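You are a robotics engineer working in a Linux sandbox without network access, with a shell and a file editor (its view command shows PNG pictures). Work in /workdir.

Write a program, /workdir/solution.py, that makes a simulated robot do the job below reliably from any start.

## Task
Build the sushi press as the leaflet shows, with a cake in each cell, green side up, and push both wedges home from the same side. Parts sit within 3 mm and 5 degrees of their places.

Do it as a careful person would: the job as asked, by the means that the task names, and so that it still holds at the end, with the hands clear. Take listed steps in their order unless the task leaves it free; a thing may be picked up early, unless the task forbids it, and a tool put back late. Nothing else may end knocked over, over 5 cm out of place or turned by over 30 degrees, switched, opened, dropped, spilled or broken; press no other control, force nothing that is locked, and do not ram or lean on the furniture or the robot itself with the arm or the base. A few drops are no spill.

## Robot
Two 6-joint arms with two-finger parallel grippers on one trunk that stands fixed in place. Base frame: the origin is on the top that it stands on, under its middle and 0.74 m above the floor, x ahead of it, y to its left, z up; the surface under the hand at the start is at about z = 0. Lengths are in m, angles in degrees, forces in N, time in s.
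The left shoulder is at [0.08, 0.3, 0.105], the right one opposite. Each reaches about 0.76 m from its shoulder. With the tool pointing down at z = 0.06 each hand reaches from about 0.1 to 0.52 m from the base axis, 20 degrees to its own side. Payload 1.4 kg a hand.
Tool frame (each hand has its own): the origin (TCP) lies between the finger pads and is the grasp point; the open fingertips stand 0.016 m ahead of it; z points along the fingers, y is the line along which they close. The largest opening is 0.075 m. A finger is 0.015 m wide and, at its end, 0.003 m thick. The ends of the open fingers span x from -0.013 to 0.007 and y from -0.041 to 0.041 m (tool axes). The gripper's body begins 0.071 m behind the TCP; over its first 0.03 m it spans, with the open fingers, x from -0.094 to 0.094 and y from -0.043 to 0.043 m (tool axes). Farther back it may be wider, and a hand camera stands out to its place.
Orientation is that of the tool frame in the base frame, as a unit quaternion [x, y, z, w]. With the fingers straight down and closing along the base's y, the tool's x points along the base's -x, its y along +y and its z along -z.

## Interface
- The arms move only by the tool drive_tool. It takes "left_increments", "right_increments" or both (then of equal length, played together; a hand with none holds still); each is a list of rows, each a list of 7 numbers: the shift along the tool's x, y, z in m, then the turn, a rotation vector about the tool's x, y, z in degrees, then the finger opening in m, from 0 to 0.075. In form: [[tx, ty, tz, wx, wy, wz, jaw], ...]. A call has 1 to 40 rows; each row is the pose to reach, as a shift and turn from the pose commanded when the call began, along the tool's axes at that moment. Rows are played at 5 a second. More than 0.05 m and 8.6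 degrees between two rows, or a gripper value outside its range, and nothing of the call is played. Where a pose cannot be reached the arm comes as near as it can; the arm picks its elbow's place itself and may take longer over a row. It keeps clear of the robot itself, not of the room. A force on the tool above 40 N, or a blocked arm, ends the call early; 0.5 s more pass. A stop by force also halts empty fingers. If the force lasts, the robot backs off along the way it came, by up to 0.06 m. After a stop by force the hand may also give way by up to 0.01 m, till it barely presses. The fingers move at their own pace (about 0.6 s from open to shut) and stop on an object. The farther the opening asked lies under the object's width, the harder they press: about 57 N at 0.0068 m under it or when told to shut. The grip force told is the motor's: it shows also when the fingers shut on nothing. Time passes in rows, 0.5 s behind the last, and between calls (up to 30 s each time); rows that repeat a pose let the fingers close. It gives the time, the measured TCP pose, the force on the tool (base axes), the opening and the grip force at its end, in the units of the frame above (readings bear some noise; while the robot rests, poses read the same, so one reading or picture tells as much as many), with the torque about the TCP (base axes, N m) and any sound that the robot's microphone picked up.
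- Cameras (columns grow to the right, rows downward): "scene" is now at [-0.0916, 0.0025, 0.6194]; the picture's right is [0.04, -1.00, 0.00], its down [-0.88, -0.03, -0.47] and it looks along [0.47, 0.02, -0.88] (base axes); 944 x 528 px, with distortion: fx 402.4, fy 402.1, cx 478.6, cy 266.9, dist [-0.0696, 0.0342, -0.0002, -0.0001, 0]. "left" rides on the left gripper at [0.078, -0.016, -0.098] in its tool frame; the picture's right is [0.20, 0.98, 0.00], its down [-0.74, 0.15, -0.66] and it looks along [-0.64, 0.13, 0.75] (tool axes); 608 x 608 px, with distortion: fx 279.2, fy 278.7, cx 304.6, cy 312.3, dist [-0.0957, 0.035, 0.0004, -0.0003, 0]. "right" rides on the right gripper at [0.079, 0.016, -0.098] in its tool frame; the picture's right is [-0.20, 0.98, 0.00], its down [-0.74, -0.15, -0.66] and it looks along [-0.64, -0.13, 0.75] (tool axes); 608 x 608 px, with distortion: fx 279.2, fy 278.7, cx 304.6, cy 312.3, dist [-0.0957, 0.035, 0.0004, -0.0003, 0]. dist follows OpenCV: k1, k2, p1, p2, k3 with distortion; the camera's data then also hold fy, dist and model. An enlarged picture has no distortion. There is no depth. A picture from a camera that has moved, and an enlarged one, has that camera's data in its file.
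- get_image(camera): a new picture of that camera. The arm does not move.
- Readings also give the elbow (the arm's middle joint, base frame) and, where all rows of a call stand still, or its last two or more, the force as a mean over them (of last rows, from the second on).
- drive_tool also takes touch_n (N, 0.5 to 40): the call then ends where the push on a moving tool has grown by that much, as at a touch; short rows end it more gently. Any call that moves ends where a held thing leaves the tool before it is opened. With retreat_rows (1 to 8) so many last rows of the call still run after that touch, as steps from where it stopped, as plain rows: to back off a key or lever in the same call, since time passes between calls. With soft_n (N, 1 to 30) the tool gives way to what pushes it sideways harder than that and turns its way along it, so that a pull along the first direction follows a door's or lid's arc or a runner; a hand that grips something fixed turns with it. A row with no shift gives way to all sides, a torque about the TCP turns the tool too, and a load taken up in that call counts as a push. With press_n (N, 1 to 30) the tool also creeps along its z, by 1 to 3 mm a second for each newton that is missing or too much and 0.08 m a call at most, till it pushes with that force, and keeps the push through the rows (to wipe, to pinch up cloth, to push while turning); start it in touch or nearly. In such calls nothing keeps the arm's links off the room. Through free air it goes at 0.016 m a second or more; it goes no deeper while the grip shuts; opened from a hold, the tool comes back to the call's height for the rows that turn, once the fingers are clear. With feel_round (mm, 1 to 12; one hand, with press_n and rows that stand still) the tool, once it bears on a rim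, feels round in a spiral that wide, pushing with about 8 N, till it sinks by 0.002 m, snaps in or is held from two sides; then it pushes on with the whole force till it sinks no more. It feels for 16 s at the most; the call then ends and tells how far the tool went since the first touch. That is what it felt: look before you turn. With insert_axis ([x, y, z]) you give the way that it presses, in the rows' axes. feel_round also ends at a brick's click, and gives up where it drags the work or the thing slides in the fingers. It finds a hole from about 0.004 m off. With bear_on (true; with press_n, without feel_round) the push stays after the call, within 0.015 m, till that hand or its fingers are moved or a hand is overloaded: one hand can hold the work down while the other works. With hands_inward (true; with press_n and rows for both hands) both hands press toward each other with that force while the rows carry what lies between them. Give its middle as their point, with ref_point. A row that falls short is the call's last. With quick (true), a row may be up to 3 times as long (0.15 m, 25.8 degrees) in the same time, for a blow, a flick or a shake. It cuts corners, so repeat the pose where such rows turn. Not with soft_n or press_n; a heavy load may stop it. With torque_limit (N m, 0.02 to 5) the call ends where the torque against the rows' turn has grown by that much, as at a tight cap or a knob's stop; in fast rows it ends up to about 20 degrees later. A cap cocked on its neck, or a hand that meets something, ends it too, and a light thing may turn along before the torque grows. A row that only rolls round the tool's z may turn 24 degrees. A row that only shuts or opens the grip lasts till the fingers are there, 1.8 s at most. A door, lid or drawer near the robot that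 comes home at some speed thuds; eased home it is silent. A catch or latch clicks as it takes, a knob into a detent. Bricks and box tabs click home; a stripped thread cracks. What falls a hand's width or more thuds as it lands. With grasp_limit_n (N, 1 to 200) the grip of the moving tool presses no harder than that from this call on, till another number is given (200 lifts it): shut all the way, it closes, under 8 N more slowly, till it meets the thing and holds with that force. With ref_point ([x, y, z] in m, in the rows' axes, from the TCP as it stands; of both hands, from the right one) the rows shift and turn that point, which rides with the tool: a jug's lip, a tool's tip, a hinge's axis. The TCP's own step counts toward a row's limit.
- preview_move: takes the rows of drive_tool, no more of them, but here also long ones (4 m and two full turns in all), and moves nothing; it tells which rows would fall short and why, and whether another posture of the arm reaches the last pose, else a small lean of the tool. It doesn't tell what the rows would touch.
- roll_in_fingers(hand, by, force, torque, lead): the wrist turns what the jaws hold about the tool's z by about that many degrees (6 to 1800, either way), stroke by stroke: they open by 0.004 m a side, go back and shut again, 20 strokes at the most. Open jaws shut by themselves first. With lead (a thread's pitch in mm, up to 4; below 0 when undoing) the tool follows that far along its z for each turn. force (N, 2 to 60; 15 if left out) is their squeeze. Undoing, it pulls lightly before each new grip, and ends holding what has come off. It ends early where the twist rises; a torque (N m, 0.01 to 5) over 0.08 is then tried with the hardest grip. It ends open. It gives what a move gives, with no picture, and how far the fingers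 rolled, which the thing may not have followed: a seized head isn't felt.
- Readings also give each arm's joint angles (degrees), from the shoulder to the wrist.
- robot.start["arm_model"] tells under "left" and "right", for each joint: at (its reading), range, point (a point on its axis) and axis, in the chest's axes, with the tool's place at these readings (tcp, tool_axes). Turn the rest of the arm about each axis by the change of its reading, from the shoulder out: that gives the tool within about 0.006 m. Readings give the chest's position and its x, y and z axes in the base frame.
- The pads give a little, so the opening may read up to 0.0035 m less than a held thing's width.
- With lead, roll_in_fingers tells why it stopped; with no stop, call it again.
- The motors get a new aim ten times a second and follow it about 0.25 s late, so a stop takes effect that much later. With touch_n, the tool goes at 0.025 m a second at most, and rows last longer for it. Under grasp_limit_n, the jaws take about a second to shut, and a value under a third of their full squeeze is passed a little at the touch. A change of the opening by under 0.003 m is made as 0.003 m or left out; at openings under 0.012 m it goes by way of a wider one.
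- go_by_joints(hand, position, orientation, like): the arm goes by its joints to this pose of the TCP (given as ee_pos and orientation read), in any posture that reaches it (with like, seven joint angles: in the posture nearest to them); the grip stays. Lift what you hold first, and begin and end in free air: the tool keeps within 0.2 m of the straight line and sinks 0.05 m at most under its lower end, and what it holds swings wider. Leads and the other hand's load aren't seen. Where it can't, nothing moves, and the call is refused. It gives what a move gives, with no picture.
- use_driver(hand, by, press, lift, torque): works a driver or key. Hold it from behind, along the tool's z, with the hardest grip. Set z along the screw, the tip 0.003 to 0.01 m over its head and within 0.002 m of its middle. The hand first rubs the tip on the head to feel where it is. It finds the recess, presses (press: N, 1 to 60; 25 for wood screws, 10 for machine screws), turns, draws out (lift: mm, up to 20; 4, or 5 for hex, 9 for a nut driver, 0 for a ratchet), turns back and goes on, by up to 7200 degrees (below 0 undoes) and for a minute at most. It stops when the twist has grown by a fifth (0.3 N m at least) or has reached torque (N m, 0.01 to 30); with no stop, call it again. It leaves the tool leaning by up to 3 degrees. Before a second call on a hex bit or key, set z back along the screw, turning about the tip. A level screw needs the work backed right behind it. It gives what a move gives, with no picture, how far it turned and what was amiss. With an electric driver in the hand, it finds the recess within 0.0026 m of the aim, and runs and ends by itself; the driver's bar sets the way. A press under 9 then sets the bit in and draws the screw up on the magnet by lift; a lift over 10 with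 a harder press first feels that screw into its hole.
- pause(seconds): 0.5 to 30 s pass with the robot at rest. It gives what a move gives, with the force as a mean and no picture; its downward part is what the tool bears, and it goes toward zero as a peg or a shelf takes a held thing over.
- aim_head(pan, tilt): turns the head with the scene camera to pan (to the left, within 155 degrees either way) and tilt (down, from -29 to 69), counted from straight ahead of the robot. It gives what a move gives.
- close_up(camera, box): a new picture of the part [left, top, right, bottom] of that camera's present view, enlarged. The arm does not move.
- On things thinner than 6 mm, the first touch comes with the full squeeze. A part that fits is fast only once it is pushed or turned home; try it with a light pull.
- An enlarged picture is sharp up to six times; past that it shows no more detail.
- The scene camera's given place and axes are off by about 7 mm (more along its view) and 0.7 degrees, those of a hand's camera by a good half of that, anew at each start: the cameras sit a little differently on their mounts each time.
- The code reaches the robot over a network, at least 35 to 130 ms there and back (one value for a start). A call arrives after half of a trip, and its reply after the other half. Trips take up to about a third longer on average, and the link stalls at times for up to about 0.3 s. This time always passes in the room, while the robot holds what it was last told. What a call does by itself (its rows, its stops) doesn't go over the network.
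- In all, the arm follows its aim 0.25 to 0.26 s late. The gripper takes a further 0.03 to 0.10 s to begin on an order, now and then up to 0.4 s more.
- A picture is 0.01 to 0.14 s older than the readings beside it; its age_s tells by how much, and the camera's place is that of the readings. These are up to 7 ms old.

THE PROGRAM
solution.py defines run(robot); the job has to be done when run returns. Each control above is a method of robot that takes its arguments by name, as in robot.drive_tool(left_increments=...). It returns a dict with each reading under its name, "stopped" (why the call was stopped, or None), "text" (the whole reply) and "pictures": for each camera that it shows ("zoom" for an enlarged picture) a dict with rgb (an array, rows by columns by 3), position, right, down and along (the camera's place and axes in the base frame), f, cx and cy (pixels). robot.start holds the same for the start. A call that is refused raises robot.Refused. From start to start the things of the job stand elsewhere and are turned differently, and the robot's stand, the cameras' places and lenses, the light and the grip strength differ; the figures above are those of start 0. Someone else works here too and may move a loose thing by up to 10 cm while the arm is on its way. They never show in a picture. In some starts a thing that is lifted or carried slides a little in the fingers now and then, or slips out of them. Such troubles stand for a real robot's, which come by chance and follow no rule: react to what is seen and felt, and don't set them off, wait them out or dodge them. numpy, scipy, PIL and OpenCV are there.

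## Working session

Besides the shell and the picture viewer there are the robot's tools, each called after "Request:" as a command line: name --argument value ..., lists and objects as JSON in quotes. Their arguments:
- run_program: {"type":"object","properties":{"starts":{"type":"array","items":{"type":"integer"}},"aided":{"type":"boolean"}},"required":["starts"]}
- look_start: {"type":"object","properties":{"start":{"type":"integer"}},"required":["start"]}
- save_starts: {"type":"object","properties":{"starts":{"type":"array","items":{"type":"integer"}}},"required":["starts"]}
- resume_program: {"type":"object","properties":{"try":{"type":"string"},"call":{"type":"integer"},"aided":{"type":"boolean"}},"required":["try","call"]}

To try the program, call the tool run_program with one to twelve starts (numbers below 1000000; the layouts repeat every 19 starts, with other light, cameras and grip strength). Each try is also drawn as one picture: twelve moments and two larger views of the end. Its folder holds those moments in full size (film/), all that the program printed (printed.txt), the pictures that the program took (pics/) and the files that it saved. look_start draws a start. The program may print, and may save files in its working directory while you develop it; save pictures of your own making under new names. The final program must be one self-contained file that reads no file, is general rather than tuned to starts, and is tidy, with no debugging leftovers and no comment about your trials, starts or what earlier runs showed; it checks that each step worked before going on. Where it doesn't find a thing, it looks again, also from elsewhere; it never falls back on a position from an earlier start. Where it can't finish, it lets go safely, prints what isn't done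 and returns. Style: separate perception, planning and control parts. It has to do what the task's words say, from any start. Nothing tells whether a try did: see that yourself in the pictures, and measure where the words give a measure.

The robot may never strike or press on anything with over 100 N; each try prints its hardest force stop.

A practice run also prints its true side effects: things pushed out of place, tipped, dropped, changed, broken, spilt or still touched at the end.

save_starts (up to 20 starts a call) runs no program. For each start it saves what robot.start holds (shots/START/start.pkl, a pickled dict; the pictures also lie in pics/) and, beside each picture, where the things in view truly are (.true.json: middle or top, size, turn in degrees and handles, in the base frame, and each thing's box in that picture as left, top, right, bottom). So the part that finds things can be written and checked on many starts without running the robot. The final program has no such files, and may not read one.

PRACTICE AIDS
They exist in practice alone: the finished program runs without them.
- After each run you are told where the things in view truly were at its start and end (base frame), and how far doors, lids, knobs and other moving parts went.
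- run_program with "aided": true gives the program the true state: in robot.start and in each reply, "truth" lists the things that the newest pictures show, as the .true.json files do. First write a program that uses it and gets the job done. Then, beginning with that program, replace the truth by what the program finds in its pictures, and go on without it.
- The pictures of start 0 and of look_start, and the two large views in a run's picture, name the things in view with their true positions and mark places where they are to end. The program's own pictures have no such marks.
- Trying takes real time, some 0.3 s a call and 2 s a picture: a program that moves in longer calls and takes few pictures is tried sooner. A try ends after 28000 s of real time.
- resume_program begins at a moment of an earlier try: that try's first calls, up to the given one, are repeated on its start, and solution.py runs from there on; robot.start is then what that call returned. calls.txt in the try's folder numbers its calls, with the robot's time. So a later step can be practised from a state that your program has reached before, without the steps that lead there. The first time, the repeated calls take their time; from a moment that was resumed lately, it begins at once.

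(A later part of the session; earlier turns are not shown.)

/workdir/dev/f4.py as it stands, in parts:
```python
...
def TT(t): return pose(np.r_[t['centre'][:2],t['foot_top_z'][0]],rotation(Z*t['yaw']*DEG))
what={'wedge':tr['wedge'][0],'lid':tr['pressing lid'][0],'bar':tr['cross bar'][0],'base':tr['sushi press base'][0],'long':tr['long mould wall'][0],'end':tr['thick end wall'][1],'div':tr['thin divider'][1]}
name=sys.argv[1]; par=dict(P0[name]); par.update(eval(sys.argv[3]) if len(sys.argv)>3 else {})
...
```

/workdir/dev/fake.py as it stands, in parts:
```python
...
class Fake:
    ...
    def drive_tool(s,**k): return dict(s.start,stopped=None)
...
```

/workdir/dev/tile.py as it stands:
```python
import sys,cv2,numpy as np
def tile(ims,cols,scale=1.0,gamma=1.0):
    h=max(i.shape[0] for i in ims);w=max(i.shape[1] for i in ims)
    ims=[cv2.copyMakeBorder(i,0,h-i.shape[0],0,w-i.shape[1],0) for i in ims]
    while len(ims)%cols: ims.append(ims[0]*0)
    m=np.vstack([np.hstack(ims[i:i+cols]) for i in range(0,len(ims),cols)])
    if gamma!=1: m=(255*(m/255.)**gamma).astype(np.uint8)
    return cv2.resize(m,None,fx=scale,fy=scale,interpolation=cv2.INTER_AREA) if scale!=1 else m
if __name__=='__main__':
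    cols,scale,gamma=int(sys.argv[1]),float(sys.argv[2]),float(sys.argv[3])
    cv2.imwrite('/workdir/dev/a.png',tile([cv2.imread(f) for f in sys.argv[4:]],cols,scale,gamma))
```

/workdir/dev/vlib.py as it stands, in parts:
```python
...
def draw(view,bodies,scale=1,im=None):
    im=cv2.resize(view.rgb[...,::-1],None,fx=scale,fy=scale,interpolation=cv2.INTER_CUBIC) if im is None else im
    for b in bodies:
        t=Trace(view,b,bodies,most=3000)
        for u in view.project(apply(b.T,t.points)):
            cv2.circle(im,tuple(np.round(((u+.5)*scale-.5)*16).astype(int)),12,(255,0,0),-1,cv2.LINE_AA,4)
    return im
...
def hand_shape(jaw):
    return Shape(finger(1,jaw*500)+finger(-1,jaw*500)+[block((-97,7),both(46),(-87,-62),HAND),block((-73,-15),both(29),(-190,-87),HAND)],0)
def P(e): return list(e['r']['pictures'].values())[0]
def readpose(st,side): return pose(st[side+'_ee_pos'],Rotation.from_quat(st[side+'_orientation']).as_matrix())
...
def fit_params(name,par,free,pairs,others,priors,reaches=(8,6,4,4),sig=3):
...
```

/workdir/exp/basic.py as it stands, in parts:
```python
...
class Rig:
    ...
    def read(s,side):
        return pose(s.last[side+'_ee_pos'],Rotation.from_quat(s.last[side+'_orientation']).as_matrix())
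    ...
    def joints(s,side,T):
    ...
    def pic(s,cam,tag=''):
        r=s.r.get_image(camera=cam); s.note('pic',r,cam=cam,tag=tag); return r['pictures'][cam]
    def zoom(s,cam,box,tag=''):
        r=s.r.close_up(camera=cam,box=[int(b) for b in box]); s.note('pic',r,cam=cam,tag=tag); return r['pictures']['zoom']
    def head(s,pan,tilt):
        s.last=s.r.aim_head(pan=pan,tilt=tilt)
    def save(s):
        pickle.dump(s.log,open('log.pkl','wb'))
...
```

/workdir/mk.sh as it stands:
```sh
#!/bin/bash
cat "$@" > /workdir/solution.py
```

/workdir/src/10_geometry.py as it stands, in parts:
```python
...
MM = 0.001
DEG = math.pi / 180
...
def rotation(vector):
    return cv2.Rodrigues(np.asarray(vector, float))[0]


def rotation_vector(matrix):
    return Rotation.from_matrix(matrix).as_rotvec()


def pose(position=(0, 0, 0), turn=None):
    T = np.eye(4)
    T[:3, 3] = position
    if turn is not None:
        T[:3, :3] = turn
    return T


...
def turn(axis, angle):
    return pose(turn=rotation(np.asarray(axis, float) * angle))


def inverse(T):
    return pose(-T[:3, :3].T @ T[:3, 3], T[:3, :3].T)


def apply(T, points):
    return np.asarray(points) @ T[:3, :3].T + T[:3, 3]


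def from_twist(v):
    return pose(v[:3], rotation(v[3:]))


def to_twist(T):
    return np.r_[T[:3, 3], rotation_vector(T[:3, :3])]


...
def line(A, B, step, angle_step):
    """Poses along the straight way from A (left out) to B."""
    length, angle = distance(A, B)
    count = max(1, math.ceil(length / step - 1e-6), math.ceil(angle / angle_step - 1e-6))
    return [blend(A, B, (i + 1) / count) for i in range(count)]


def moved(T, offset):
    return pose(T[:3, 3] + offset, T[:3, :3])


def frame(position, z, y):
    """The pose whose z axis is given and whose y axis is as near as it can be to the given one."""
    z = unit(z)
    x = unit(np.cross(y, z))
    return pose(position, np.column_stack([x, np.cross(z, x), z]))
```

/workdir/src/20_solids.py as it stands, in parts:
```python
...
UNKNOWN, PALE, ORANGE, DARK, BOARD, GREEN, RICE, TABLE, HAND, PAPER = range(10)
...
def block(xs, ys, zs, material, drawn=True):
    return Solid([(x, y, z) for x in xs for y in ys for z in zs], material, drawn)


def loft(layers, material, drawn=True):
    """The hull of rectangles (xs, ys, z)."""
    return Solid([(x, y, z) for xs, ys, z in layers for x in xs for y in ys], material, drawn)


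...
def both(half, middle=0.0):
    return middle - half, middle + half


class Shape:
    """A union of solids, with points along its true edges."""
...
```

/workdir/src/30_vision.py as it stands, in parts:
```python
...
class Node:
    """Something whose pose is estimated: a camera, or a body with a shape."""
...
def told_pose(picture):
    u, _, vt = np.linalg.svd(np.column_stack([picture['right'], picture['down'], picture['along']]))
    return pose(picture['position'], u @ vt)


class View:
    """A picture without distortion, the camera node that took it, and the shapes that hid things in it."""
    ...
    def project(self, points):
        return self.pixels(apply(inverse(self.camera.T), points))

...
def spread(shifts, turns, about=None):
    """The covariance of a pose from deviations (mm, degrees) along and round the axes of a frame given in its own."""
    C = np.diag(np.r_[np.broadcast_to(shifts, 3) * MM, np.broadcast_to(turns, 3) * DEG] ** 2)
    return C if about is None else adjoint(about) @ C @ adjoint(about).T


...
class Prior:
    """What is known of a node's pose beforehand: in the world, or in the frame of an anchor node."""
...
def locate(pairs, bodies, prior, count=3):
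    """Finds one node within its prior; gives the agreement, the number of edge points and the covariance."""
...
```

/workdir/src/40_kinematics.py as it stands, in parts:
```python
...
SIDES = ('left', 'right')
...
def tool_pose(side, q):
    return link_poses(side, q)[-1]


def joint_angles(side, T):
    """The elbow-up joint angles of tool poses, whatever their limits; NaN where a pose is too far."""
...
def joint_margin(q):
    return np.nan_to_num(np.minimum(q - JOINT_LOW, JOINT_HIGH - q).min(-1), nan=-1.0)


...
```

View /workdir/dev/a.png

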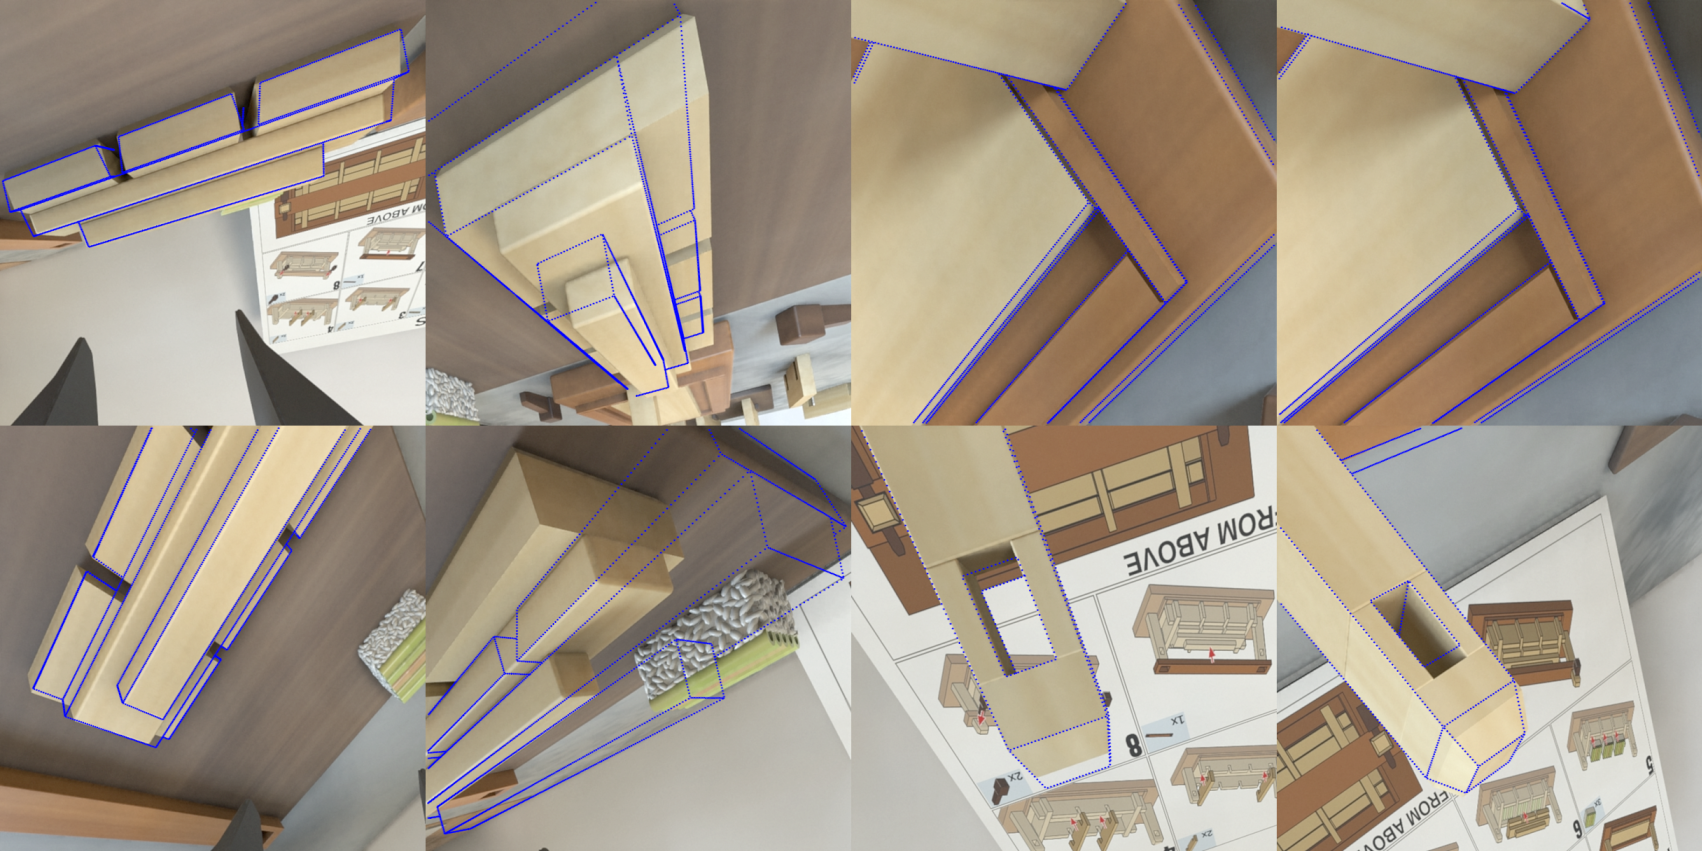

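```bash
cd /workdir && cat > dev/f5.py <<'E'
exec(open('/workdir/dev/vlib.py').read())
from scipy.optimize import least_squares
log=pickle.load(open('runs/008_start6/log.pkl','rb')); truth=pickle.load(open('runs/008_start6/truth.pkl','rb'))
tr={}
for t in truth: tr.setdefault(t['name'],[]).append(t)
def TT(t): return pose(np.r_[t['centre'][:2],t['foot_top_z'][0]],rotation(Z*t['yaw']*DEG))
ents=[e for e in log if e['kind']=='pic'][1::2]
def bundle(T,par,obs):
    names=list(par); ks=list(obs); V={k:View(P(ents[k]),Node(told_pose(P(ents[k])))) for k in ks}; C0={k:V[k].camera.T for k in ks}
    def res(x):
        p=dict(zip(names,x)); r=[(x[:len(names)]-list(par.values()))/10]
        for i,k in enumerate(ks):
            d=x[len(names)+6*i:][:6]; V[k].camera.T=C0[k]@from_twist(d*np.r_[[MM]*3,[DEG]*3]); r.append(d/[8,8,8,2,2,2])
            off=np.array([k%3,(k%9)//3])*486.4
            for e,u in obs[k]: r.append((V[k].project(apply(T,np.array(eval(e,p))*MM))-(np.array(u)-off)/.8)/1.5)
        return np.concatenate(r)
    s=least_squares(res,np.r_[list(par.values()),np.zeros(6*len(ks))]); sd=np.sqrt(np.diag(np.linalg.inv(s.jac.T@s.jac)))
    print({n:f'{v:.1f}({e:.1f})' for n,v,e in zip(names,s.x,sd)},np.abs(s.fun).max(),s.fun.std())
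    return V
if __name__=='__main__':
  bundle(TT(tr['pressing lid'][0]),dict(fx0=80,fy0=26,fx=81,fy=27,fz=12,bx=80,by=15,bz=24,hx=60,hy=7,g=31),{
  8:[('fx0,-fy0,0',(1281,990)),('fx,-fy,fz',(1296,1077)),('fx0,fy0,0',(985,1177)),('fx,fy,fz',(996,1237)),('bx,-by,fz',(1213,1126)),('bx,by,fz',(1050,1212)),('bx,-by,bz',(1222,1183)),('bx,by,bz',(1060,1265)),
     ('hx,-hy,bz',(1203,1267)),('hx,hy,bz',(1134,1298)),('hx,-hy,38',(1208,1310)),('hx,hy,38',(1141,1345)),('g,-fy,fz',(1298,1244)),('56-g,-fy,fz',(1299,1257)),('g-56,-fy,fz',(1300,1323)),('-g,-fy,fz',(1300,1331)),('-fx,-fy,fz',(1302,1367))],
  10:[('-fx0,-fy0,0',(589,25)),('-fx,-fy,fz',(615,112)),('-fx0,fy0,0',(765,90)),('-fx,fy,fz',(781,152)),('-bx,-by,fz',(668,124)),('-bx,-by,bz',(681,178)),('-bx,by,bz',(767,187)),('-hx,-hy,bz',(626,259)),('-hx,hy,bz',(672,260)),('-hx,-hy,38',(641,309)),('-hx,hy,38',(684,306))],
  9:[('fx,-fy,fz',(35,303)),('g,-fy,fz',(93,162)),('56-g,-fy,fz',(103,150)),('bx,-by,bz',(83,335)),('bx,by,bz',(172,363)),('hx,-hy,38',(140,317)),('hx,hy,38',(184,334)),('fx,fy,fz',(190,358)),('g,fy,fz',(249,269)),('56-g,fy,fz',(258,255)),('g-56,fy,fz',(331,142)),('-g,fy,fz',(342,127))]})
E
python3 dev/f5.py; python3 dev/tile.py 2 1 0.8 runs/008_start6/pics/074_zoom.png runs/008_start6/pics/077_zoom.png
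```

```text
{'fx0': '83.4(0.6)', 'fy0': '29.3(0.2)', 'fx': '83.9(0.5)', 'fy': '28.8(0.2)', 'fz': '15.1(0.2)', 'bx': '84.0(0.5)', 'by': '15.9(0.1)', 'bz': '25.8(0.1)', 'hx': '61.7(0.4)', 'hy': '8.2(0.1)', 'g': '31.0(0.2)'} 7.492063680402718 1.6925890711235265
```

View /workdir/dev/a.png

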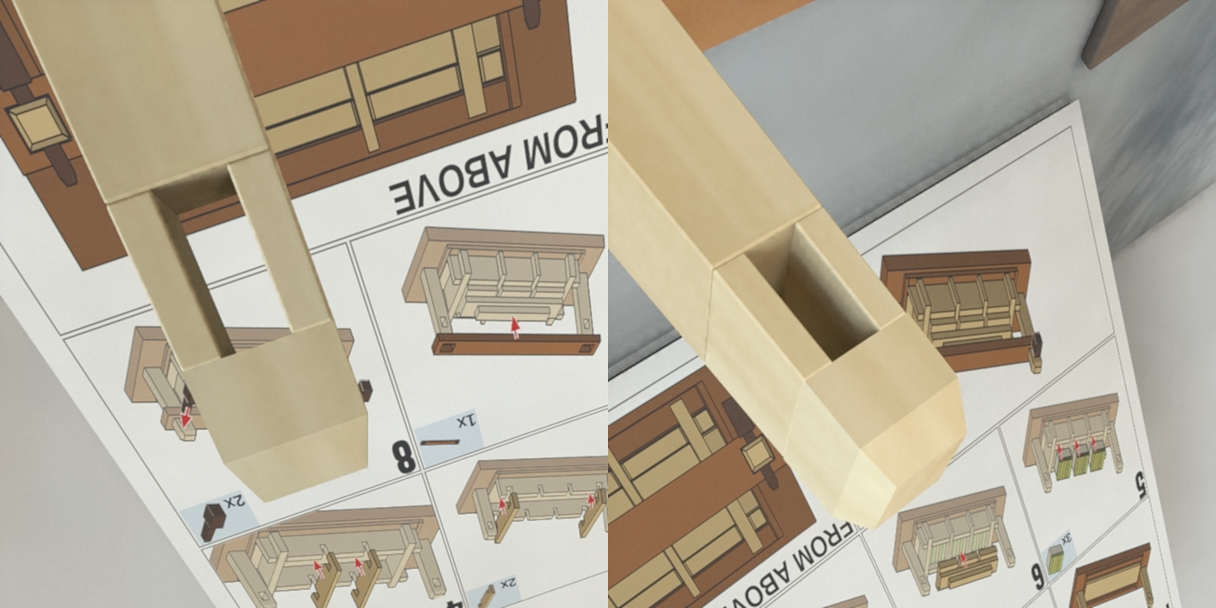

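```bash
cd /workdir && cat > dev/f6.py <<'E'
src=open('/workdir/dev/f5.py').read()
exec(src.split("if __name__")[0])
def o(k,u,dx=0): return (np.array(u)-(dx,0))*.8+np.array([k%3,(k%9)//3])*486.4
A=[('132,-pd,m0',(106,203)),('112,-pd,m0',(268,153)),('122+mw,-pd,m0',(153,191)),('122-mw,-pd,m0',(229,165)),('122+mw,-pd,m1',(222,357)),('122-mw,-pd,m1',(292,334)),('132,-pd,m1',(184,370)),('112,-pd,m1',(332,320)),('132,-pd,t0',(224,464)),('112,-pd,t0',(367,412)),('122+tw,-td,140',(267,502)),('122-tw,-td,140',(368,468))]
B=[('132,-pd,m0',(713,267)),('112,-pd,m0',(822,207)),('132,pd,m0',(705,358)),('122+mw,-pd,m0',(744,254)),('122-mw,-pd,m0',(797,222)),('122+mw,-pd,m1',(832,361)),('122-mw,-pd,m1',(880,330)),('132,-pd,m1',(805,380)),('112,-pd,m1',(905,315)),('132,-pd,t0',(856,448)),('112,-pd,t0',(960,378)),('132,pd,t0',(830,510)),('122+tw,-td,140',(893,505)),('122-tw,-td,140',(965,445)),('122+tw,td,140',(876,528))]
V=bundle(TT(tr['sushi press base'][0]),dict(pd=8,m0=102,m1=121,mw=4.7,t0=133,tw=7,td=5),{16:[(e,o(16,u)) for e,u in A],17:[(e,o(17,u,608)) for e,u in B]})
s=src.split("if __name__=='__main__':")[1].strip().replace('fx0=80,fy0=26,fx=81,fy=27,','').replace('fx0','81').replace('fy0','27').replace('fx','81').replace('fy','27')
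V=eval(s)
body=Node(TT(tr['pressing lid'][0]));body.name='lid'
par=dict(P0['lid'],fx=25,fy=27,fz=14,by=15,bz=25,hx=60,hy=8)
pairs=[(v,body) for v in V.values()]
par=fit_params('lid',par,'fz,fin,fin2,bx,by,bz,hx,hy'.split(','),pairs,[],[Prior(v.camera,spread(8,2.5)) for v in V.values()],reaches=(14,10,8,5))
cv2.imwrite('dev/m0.png',tile([draw(v,[body]) for v,b in pairs],3,1,.75))
E
python3 dev/f6.py; python3 dev/f4.py end nz,c,ch,w,x | tail -1;  cp dev/a.png dev/m1.png; python3 dev/f4.py long nz,c,ch,w1,w2,x1,x2 | tail -1;  cp dev/a.png dev/m2.png;  python3 dev/f4.py div nz,c,ch,w | tail -1; python3 dev/tile.py 3 1 1 dev/m1.png dev/m2.png dev/a.png; python3 -c "
import cv2,numpy as np
cv2.imwrite('dev/b.png',cv2.resize(np.vstack([cv2.imread('dev/m0.png'),cv2.imread('dev/a.png')[:,np.r_[0:608,1216:1824,2432:3040]]]),None,fx=.8,fy=.8,interpolation=cv2.INTER_AREA))"
```

```text
{'pd': '7.6(0.2)', 'm0': '105.1(0.2)', 'm1': '122.3(0.2)', 'mw': '4.7(0.1)', 't0': '133.2(0.1)', 'tw': '7.9(0.1)', 'td': '3.2(0.2)'} 2.4999633634599454 1.002983156785256
{'fz': '15.0(0.1)', 'bx': '81.6(0.1)', 'by': '14.9(0.1)', 'bz': '25.5(0.1)', 'hx': '60.4(0.2)', 'hy': '7.8(0.1)', 'g': '30.9(0.2)'} 11.499658882617041 2.2384516846876643
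14 0.617 fz=16.02(0.06) fin=1.59(0.08) fin2=0.53(0.07) bx=80.98(0.07) by=14.58(0.02) bz=25.82(0.05) hx=59.71(0.09) hy=7.73(0.02)
10 0.633 fz=15.99(0.06) fin=1.67(0.07) fin2=0.56(0.07) bx=81.04(0.07) by=14.56(0.02) bz=25.92(0.05) hx=59.83(0.08) hy=7.74(0.02)
8 0.641 fz=16.02(0.05) fin=1.69(0.07) fin2=0.55(0.07) bx=81.07(0.05) by=14.58(0.02) bz=25.95(0.05) hx=59.89(0.08) hy=7.74(0.02)
5 0.654 fz=16.15(0.05) fin=1.82(0.07) fin2=0.60(0.07) bx=81.06(0.05) by=14.61(0.02) bz=26.02(0.05) hx=59.99(0.08) hy=7.76(0.02)
5 0.781 nz=18.65(0.10) c=1.49(0.16) ch=2.18(0.19) w=5.65(0.05) x=32.82(0.06)
5 0.705 nz=24.62(0.07) c=1.67(0.32) ch=2.49(0.20) w1=5.67(0.07) w2=3.87(0.07) x1=84.52(1.92) x2=25.50(1.92)
5 0.803 nz=18.27(0.34) c=0.47(0.19) ch=0.96(0.44) w=5.44(0.10)
```

View /workdir/dev/b.png

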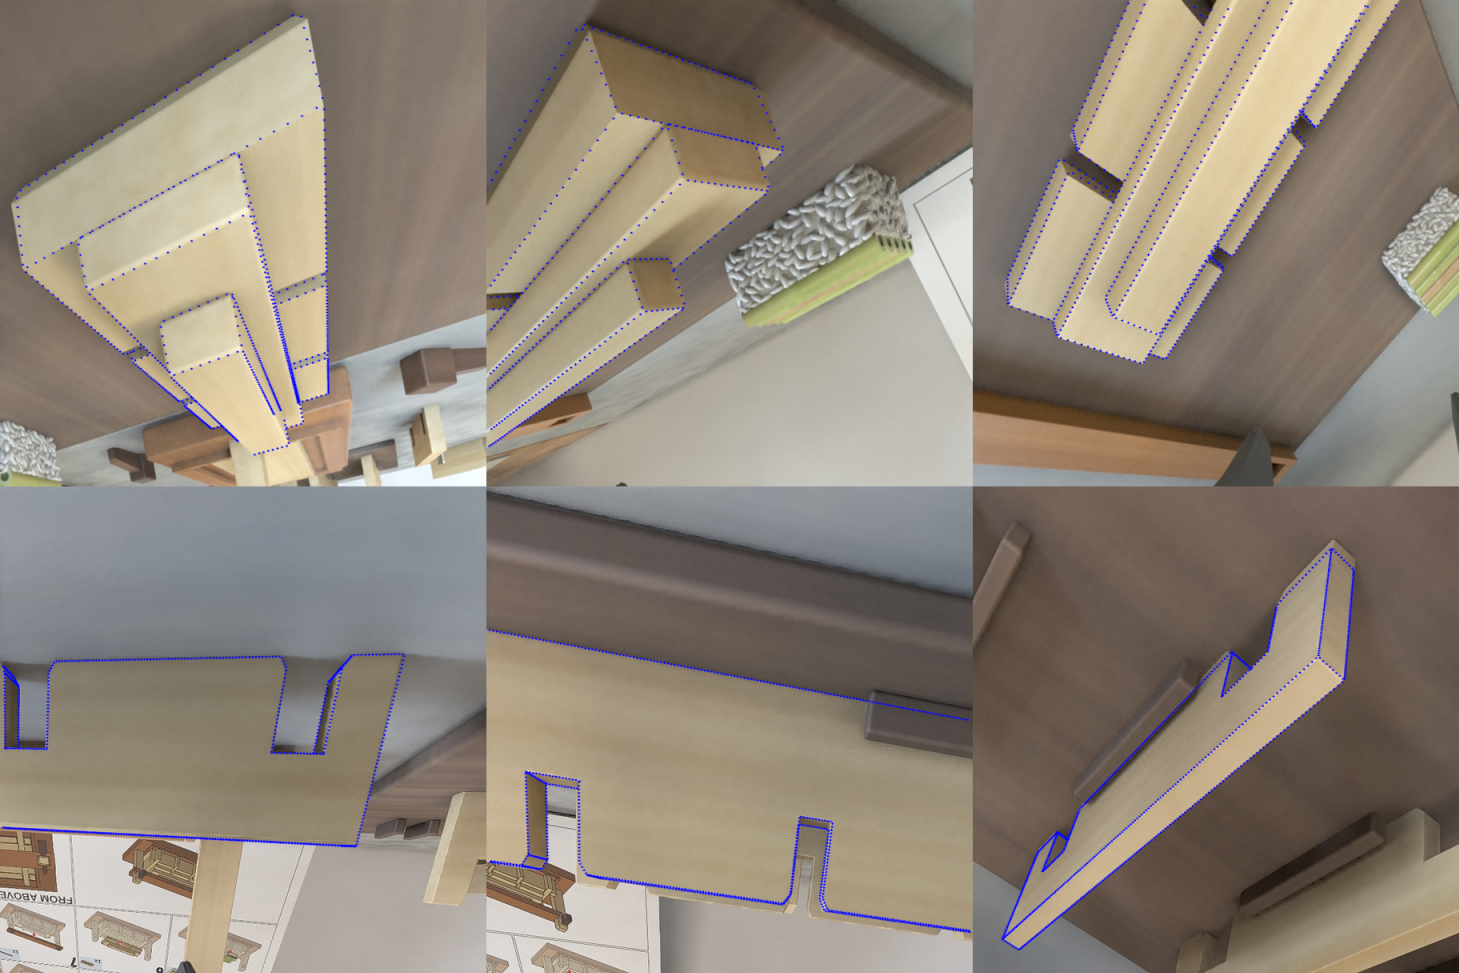

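```bash
cd /workdir && cat > dev/f7.py <<'E'
src=open('/workdir/dev/f5.py').read()
exec(src.split("if __name__")[0])
raws=[e for e in log if e['kind']=='pic'][::2]
def m_lid(fo,fi,fm,fy,fz,c,ch,bx,by,bz,hx,hy,H):
    return [loft([((a+c,b-c),both(fy-c),0),((a,b),both(fy),ch),((a,b),both(fy),fz)],PALE) for a,b in((-fo,-fi),(-fm,fm),(fi,fo))]+[block(both(bx),both(by),(fz,bz),PALE),block(both(hx),both(hy),(bz,H),PALE)]
MAKE['lid']=m_lid
def go(name,t,par,free,ks,extra=[]):
    body=Node(TT(t),Shape(MAKE[name](**par),1*MM));body.name=name; pairs=[];priors=[]
    for k in ks:
        raw,z=raws[k],ents[k]
        cam=Node(told_pose(P(raw))); scr=[Node(readpose(raw['state'],raw['cam']),hand_shape(.075))]
        v0=View(P(raw),cam,scr); v=View(P(z),Node(told_pose(P(z))),scr); rel=inverse(cam.T)@v.camera.T
        a=locate([(v0,body)],[body],Prior(cam,spread(8,2.5)),6); v.camera.T=cam.T@rel; print(a[:2])
        pairs+=[(v,body)]; priors+=[Prior(v.camera,spread(8,2.5))]
        if k in extra: pairs+=[(v0,body)]; priors+=[Prior(cam,spread(8,2.5))]
    par=fit_params(name,par,free.split(','),pairs,[],priors,reaches=(10,8,5,4))
    return [draw(v,[body]) for v,b in pairs]
ims=go('lid',tr['pressing lid'][0],dict(fo=81,fi=32,fm=24.5,fy=27,fz=16,c=1.5,ch=2,bx=81,by=15,bz=26,hx=60,hy=8,H=38),'fi,fm,fy,c,ch,fz,bz',[7,8,9,10],[9])
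ims+=go('long',tr['long mould wall'][1],dict(P0['long'],x1=87,x2=28.5,w1=5.6,w2=3.7,c=1.6,ch=2.5),'nz,w1,w2,x1,x2,c,ch',[21],[21])[:1]
cv2.imwrite('dev/a.png',tile(ims,3,.8,.75))
E
python3 dev/f7.py
```

```text
(0.6452809313226926, 794)
(0.6571123783556562, 639)
(0.7174480729660867, 576)
(0.6764691584699304, 779)
10 0.711 fi=32.06(0.05) fm=24.45(0.06) fy=27.39(0.03) c=1.77(0.08) ch=3.14(0.06) fz=16.45(0.05) bz=26.38(0.04)
8 0.727 fi=32.07(0.05) fm=24.46(0.06) fy=27.44(0.03) c=1.61(0.06) ch=3.14(0.06) fz=16.34(0.04) bz=26.27(0.04)
5 0.731 fi=32.07(0.05) fm=24.46(0.06) fy=27.43(0.03) c=1.58(0.05) ch=3.11(0.05) fz=16.29(0.04) bz=26.21(0.04)
4 0.731 fi=32.07(0.05) fm=24.46(0.06) fy=27.42(0.03) c=1.57(0.05) ch=3.10(0.05) fz=16.28(0.04) bz=26.19(0.04)
(0.8273725469191504, 817)
10 0.868 nz=23.67(0.41) w1=5.53(0.10) w2=3.51(0.09) x1=86.29(0.17) x2=28.02(0.09) c=1.50(0.11) ch=3.39(0.35)
8 0.874 nz=23.82(0.43) w1=5.41(0.10) w2=3.42(0.09) x1=86.33(0.18) x2=28.03(0.09) c=1.57(0.11) ch=3.98(0.35)
5 0.877 nz=23.81(0.43) w1=5.44(0.10) w2=3.38(0.09) x1=86.34(0.18) x2=28.04(0.09) c=1.56(0.11) ch=4.34(0.38)
4 0.878 nz=23.88(0.43) w1=5.40(0.10) w2=3.35(0.09) x1=86.36(0.18) x2=28.03(0.09) c=1.59(0.11) ch=4.52(0.38)
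```

View /workdir/dev/a.png

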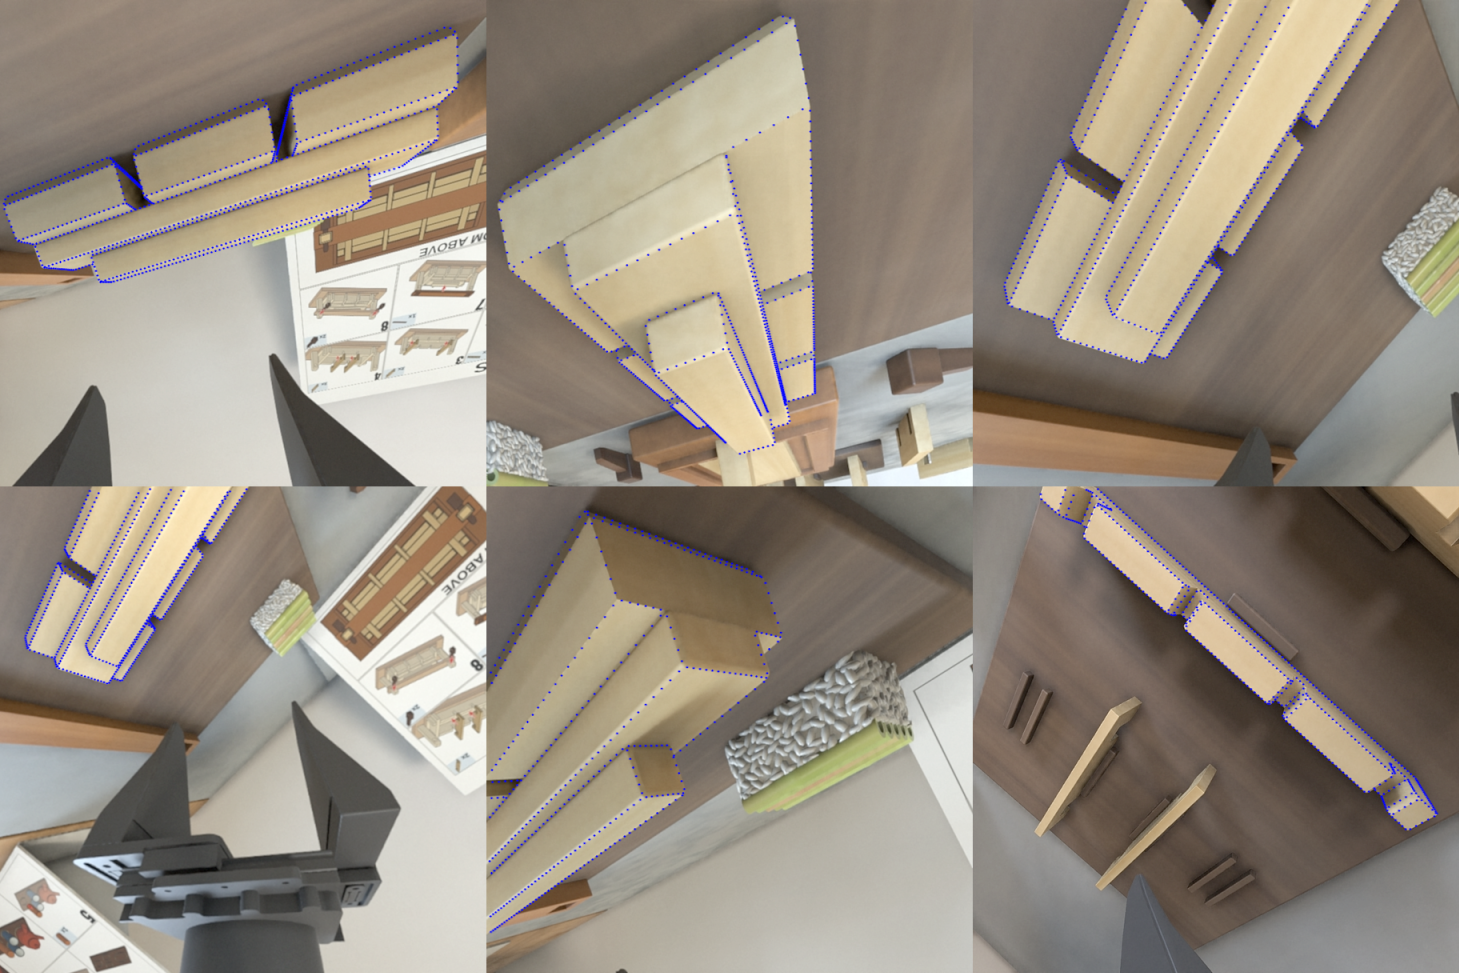

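```bash
cd /workdir
python3 - <<'E'
import json,glob,numpy as np
d=json.load(open('/workdir/shots/0/pics/000_scene.true.json')); print(type(d), d.keys() if isinstance(d,dict) else '')
for s in range(19):
    T=[]
    for c in ('scene','left','right'):
        d=json.load(open(f'/workdir/shots/{s}/pics/000_{c}.true.json')); T+=[v for v in d.values() if isinstance(v,list)][0]
    seen={}
    for t in T: seen[(t['name'],tuple(t.get('centre',[0])))]=t
    b=[t for t in seen.values() if t['name']=='sushi press base'][0]
    out=[]
    for t in seen.values():
        if 'centre' in t and not any(k in t['name'] for k in('wall','wedge','cake','lid','bar','divider','base')) or 'board' in t['name']:
            out.append('%s(%d,%d,%d;%d)'%(t['name'].replace('sushi ','')[:12],*np.round((np.array(t['centre'])-b['centre'])*1000)[:2],t['foot_top_z'][1]*1000,t['yaw']))
    print(s,b['centre'][:2],b['yaw'],' '.join(out))
E
grep -n "park\|fold" exp/e2.py | head
```

```text
<class 'dict'> dict_keys(['time_s', 'things'])
0 [0.328, 0.007] -85.0 cake board(-6,-298,8;-92) mould board(-20,318,16;-89)
1 [0.325, 0.01] -90.0 mould board(-5,293,16;-92) cake board(-10,-302,8;-90)
2 [0.325, -0.09] -90.0 cake board(-6,-286,8;-90) mould board(-10,302,16;-90)
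3 [0.375, 0.01] -90.0 mould board(-10,302,16;-90) cake board(-45,-318,8;-91) press leafle(249,10,265;-87)
4 [0.382, 0.0] -92.0 mould board(-8,295,16;-93) cake board(-17,-292,8;-90)
5 [0.376, -0.03] -88.0 mould board(-12,319,16;-79) cake board(-11,-312,8;-90)
6 [0.375, -0.04] -90.0 mould board(10,317,16;-84) cake board(0,-297,8;-91)
7 [0.375, -0.04] -90.0 mould board(-10,302,16;-90) cake board(-10,-302,8;-90)
8 [0.376, -0.029] -90.0 mould board(12,309,16;-86) cake board(-11,-313,8;-90)
9 [0.378, -0.033] -97.0 mould board(-12,311,16;-93) cake board(-6,-300,8;-91)
10 [0.375, -0.14] -90.0 mould board(-10,302,16;-90) cake board(-10,-302,8;-90)
11 [0.375, 0.06] -90.0 cake board(-10,-302,8;-90) mould board(-11,293,16;-91)
12 [0.379, -0.094] -77.0 mould board(12,298,16;-89) cake board(-14,-298,8;-90)
13 [0.375, -0.24] -90.0 press leafle(266,13,265;-90) mould board(12,297,16;-87)
14 [0.375, -0.04] -90.0 mould board(1,294,16;-87) cake board(-14,-333,8;-96) press leafle(264,0,265;-90)
15 [0.375, -0.04] -90.0 mould board(-2,293,16;-88) cake board(-48,-300,8;-93)
16 [0.327, -0.038] -89.0 mould board(2,311,16;-88) cake board(-12,-304,8;-90)
17 [0.328, -0.036] -89.0 cake board(-13,-306,8;-90) mould board(-3,302,16;-91)
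18 [0.377, -0.033] -87.0 mould board(-11,323,16;-93) cake board(-12,-309,8;-90)
```

```bash
cd /workdir && cat > exp/e4.py <<'E'
def run(robot):
    g=Rig(robot); np.set_printoptions(precision=2,suppress=True,linewidth=200)
    pickle.dump(robot.start['truth'],open('truth.pkl','wb'))
    def Q(side,q): 
        s=1 if side=='left' else -1
        return tool_pose(side,np.array(q)*DEG*[s,1,1,1,s,s])
    def survey(tag):
        g.pic('scene','raw_'+tag)
        for b in ([90,60,490,284],[440,60,840,284],[90,230,490,454],[440,230,840,454]): g.zoom('scene',b,tag)
    g.head(-3,58); survey('start')
    for s in SIDES: g.joints(s,Q(s,[0,0,0,70,0,0])); g.joints(s,Q(s,[115,5,5,75,0,0]))
    survey('park')
    side='right'
    g.joints(side,Q(side,[0,0,0,70,0,0]))
    def rel(goal,n=1,jaw=0.,**kw):
        R=g.read(side); rows=[]
        for P in line(R,goal,.01,5*DEG)+[goal]*(n-1):
            v=to_twist(inverse(R)@P); rows.append([*map(float,v[:3]),*map(float,v[3:]/DEG),jaw])
        g.last=robot.drive_tool(**{side+'_increments':rows},**kw); 
        R=g.read(side); return np.r_[(R[:3,3]-goal[:3,3])/MM,rotation_vector(R[:3,:3]@goal[:3,:3].T)/DEG]
    A=frame((.17,-.03,.12),-Z,(-.8,.6,0))
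    if joint_margin(joint_angles(side,A))<0: A=A@turn(Z,math.pi)
    g.joints(side,A)
    print('settle'); 
    for i in range(4): print(rel(A))
    rng=np.random.default_rng(0)
    for k in range(5):
        B=moved(A,rng.normal(size=3)*1*MM)@from_twist(np.r_[0,0,0,rng.normal(size=3)*.5*DEG])
        print('goal',to_twist(inverse(g.read(side))@B)/np.r_[[MM]*3,[DEG]*3])
        for i in range(3): print('  ',rel(B,1+k%2*2))
    print('down')
    def raw(d,n=2,**kw):
        v=g.read(side)[:3,:3].T@np.array(d)*MM
        g.last=robot.drive_tool(**{side+'_increments':[[*map(float,v*min(1,(i+1)/max(n-1,1))),0,0,0,0.] for i in range(n)]},**kw)
        print(d,g.read(side)[:3,3]/MM,rotation_vector(g.read(side)[:3,:3]@A[:3,:3].T)/DEG,g.last[side+'_contact_force'],g.last['stopped'])
    rel(moved(A,-.07*Z))
    raw((0,0,-15),6)
    for i in range(14): raw((0,0,-3))
    for i in range(5): raw((0,0,5))
    raw((0,0,25),4)
    raw((0,0,-45),10,touch_n=4); print(g.last['text'][:300])
    raw((0,0,0))
    raw((0,0,25),4)
    g.save()
E
./mk.sh src/10* src/20* src/22* src/30* src/40* exp/basic.py exp/e4.py
```

```text
(no output)
```

Request:
run_program --starts '[0]' --aided true

```text
start 0: the program ran to its end; ended at 65 s after 61 calls; force stops 1, the hardest at 45 N; side effects: none; picture: runs/009_start0/film.png
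truly, at the start (base frame, m): sushi press base middle [0.328, 0.007, 0.07], turned -85.0 degrees; long mould wall middle [0.208, 0.323, 0.03], turned -89.0 degrees; thick end wall middle [0.151, 0.34, 0.005], turned -98.0 degrees; thin divider middle [0.366, 0.355, 0.027], turned 1.0 degrees; long mould wall middle [0.266, 0.324, 0.03], turned -89.0 degrees; thick end wall middle [0.505, 0.342, 0.019], turned 73.0 degrees; thin divider middle [0.367, 0.295, 0.027], turned 1.0 degrees; knotweed sushi cake middle [0.211, -0.082, 0.015], turned -108.0 degrees; knotweed sushi cake middle [0.177, -0.329, 0.023], turned -164.0 degrees; knotweed sushi cake middle [0.228, -0.48, 0.015], turned 92.0 degrees; pressing lid middle [0.301, -0.252, 0.027], turned -92.0 degrees; cross bar middle [0.318, -0.399, 0.015], turned -2.0 degrees; wedge middle [0.438, -0.075, 0.01], turned 171.0 degrees; wedge middle [0.232, -0.2, 0.018], turned 128.0 degrees; sushi cake board middle [0.322, -0.291, 0.004], turned -92.0 degrees; sushi mould board middle [0.308, 0.325, 0.008], turned -89.0 degrees
truly, at the end (base frame, m): sushi press base middle [0.328, 0.007, 0.07], turned -85.0 degrees; long mould wall middle [0.208, 0.323, 0.03], turned -89.0 degrees; thick end wall middle [0.151, 0.34, 0.005], turned -98.0 degrees; thin divider middle [0.366, 0.355, 0.027], turned 1.0 degrees; long mould wall middle [0.266, 0.324, 0.03], turned -89.0 degrees; thick end wall middle [0.505, 0.342, 0.019], turned 73.0 degrees; thin divider middle [0.367, 0.295, 0.027], turned 1.0 degrees; knotweed sushi cake middle [0.211, -0.082, 0.015], turned -108.0 degrees; knotweed sushi cake middle [0.177, -0.329, 0.023], turned -164.0 degrees; knotweed sushi cake middle [0.228, -0.48, 0.015], turned 92.0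 degrees; pressing lid middle [0.301, -0.252, 0.027], turned -92.0 degrees; cross bar middle [0.318, -0.399, 0.015], turned -2.0 degrees; wedge middle [0.438, -0.075, 0.01], turned 171.0 degrees; wedge middle [0.232, -0.2, 0.018], turned 128.0 degrees; sushi cake board middle [0.322, -0.291, 0.004], turned -92.0 degrees; sushi mould board middle [0.308, 0.325, 0.008], turned -89.0 degrees
6 -1.13  0.08 -0.04]
   [ 0.2  -0.99 -0.56 -0.15  0.18 -0.3 ]
   [ 0.2  -0.39 -0.16 -0.1   0.08 -0.04]
   [ 0.2  -0.39 -0.16 -0.1   0.08 -0.04]
down
(0, 0, -15) [170.5 -28.3  35.3] [ 0.31 -0.1   0.2 ] [-0.3, 0.0, 0.9] None
(0, 0, -3) [170.1 -28.2  32.5] [ 0.31 -0.1   0.2 ] [1.4, 0.8, 1.1] None
(0, 0, -3) [170.4 -27.6  29.4] [ 0.36 -0.2   0.2 ] [0.5, 0.4, 0.6] None
(0, 0, -3) [170.3 -28.1  26.5] [ 0.31 -0.1   0.1 ] [0.7, -0.9, 0.1] None
(0, 0, -3) [170.  -28.2  23.5] [ 0.36 -0.2   0.1 ] [0.1, 0.0, 1.2] None
(0, 0, -3) [170.1 -28.3  21.2] [ 0.31 -0.1   0.2 ] [0.1, 0.2, 0.0] None
(0, 0, -3) [170.  -28.4  18.5] [ 0.31 -0.1   0.2 ] [0.3, 1.3, 4.1] None
(0, 0, -3) [169.9 -28.6  18. ] [ 0.31 -0.1   0.2 ] [1.9, 3.3, 10.7] None
(0, 0, -3) [170.2 -29.1  17.3] [ 0.36 -0.2   0.1 ] [1.8, 2.7, 18.6] None
(0, 0, -3) [170.2 -29.5  16.6] [ 0.41 -0.05  0.1 ] [0.1, 1.0, 23.7] None
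(0, 0, -3) [169.  -31.   15.5] [0.1  0.05 0.2 ] [1.1, 2.5, 27.8] None
(0, 0, -3) [168.5 -31.7  13.1] [-0.05  0.1   0.2 ] [1.8, 3.2, 29.8] None
(0, 0, -3) [168.5 -32.2  12.4] [-0.15  0.31  0.1 ] [3.1, 4.0, 36.1] None
(0, 0, -3) [168.2 -30.5  17.6] [0.67 0.46 0.1 ] [0.5, 1.0, 15.7] stopped in row 2 (right hand): the force on the tool passed its limit at 45 N (the readings are from after the stop); the commanded pose is now the measured one
(0, 0, -3) [168.5 -30.9  17.1] [ 0.51  0.51 -0.05] [1.0, 1.7, 22.0] None
(0, 0, 5) [168.7 -30.7  17.7] [ 0.62  0.56 -0.  ] [-0.8, -0.5, 10.2] None
(0, 0, 5) [167.8 -32.   19.1] [0.26 0.51 0.1 ] [-1.2, -1.8, 0.3] None
(0, 0, 5) [167.7 -32.4  23.3] [-0.05  0.61  0.1 ] [0.6, -2.6, -0.6] None
(0, 0, 5) [168.1 -31.6  27.9] [0.1  0.56 0.1 ] [0.2, 1.3, -1.6] None
(0, 0, 5) [168.3 -31.6  32.6] [-0.05  0.61  0.1 ] [-0.6, -0.4, -0.7] None
(0, 0, 25) [167.8 -31.2  57.9] [-0.05  0.61  0.2 ] [0.5, 0.2, -0.5] None
(0, 0, -45) [167.6 -32.7  18.7] [ 0.05  0.67 -0.05] [0.1, 1.1, 0.7] stopped in row 10 (right hand): the force on the tool changed by as much as was asked; the commanded pose now lies on the row's line, as far along as the tool got
time_s: 62.2
left_ee_pos: [-0.053, 0.5463, 0.1415]
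left_orientation: [0.843, -0.536, -0.037, -0.023]
left_contact_force: [0.3, 0.3, 0.6]
left_moment: [-0.03, -0.01, -0.01]
left_gripper_width: 0.0751
left_gripper_force: 0.1
left_joint angles: [-114.7, 4.8, 0.0, 95.2, 75.0, 90.0, 0.4]
left_elbow: [0.0
(0, 0, 0) [167.7 -32.7  18.6] [-0.05  0.61  0.1 ] [-0.5, 0.3, 0.2] None
(0, 0, 25) [167.6 -32.7  42.3] [-0.1   0.72  0.1 ] [1.0, 0.6, -0.7] None
```

```bash
cd /workdir && head -26 runs/009_start0/printed.txt; python3 dev/tile.py 2 0.85 1 $(ls runs/009_start0/pics/*_scene.png | tail -2) $(ls runs/009_start0/pics/*zoom.png | tail -4)
```

```text
settle
[-0.5  -0.2  -0.4  -0.1   0.21  0.26]
[-0.4  -0.3   0.2  -0.1   0.21  0.26]
[-0.6  -0.3   0.1  -0.05 -0.15 -0.15]
[ 0.   -0.4   0.   -0.21 -0.1  -0.26]
goal [-0.29  0.06 -0.64 -0.15 -0.37 -0.08]
   [ 0.67 -0.57 -0.44  0.02  0.05 -0.23]
   [0.07 0.53 1.46 0.02 0.05 0.13]
   [ 0.07 -0.17 -0.04  0.02  0.05  0.03]
goal [-1.65 -0.13  1.31 -0.63 -0.05 -0.13]
   [-0.2  -0.95  0.2  -0.12 -0.06 -0.13]
   [-0.   -0.35 -0.3   0.19 -0.17  0.12]
   [ 0.1   0.55 -0.1   0.19 -0.17  0.12]
goal [ 3.61  1.95  0.43  0.25  0.29 -0.06]
   [ 0.13  0.02 -0.45 -0.18  0.38  0.2 ]
   [-0.87  1.02  0.15 -0.23 -0.03 -0.21]
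   [ 0.63 -0.88  0.45  0.18 -0.08 -0.31]
goal [-2.99 -0.39 -0.65  1.09  0.13  0.02]
   [-0.21  0.16  0.33  0.29 -0.07  0.43]
   [-0.11  0.66  0.53 -0.01  0.03  0.02]
   [-0.11  0.66  0.53 -0.01  0.03  0.02]
goal [ 0.93 -1.44  1.16 -1.13  0.08 -0.04]
   [ 0.2  -0.99 -0.56 -0.15  0.18 -0.3 ]
   [ 0.2  -0.39 -0.16 -0.1   0.08 -0.04]
   [ 0.2  -0.39 -0.16 -0.1   0.08 -0.04]
down
```

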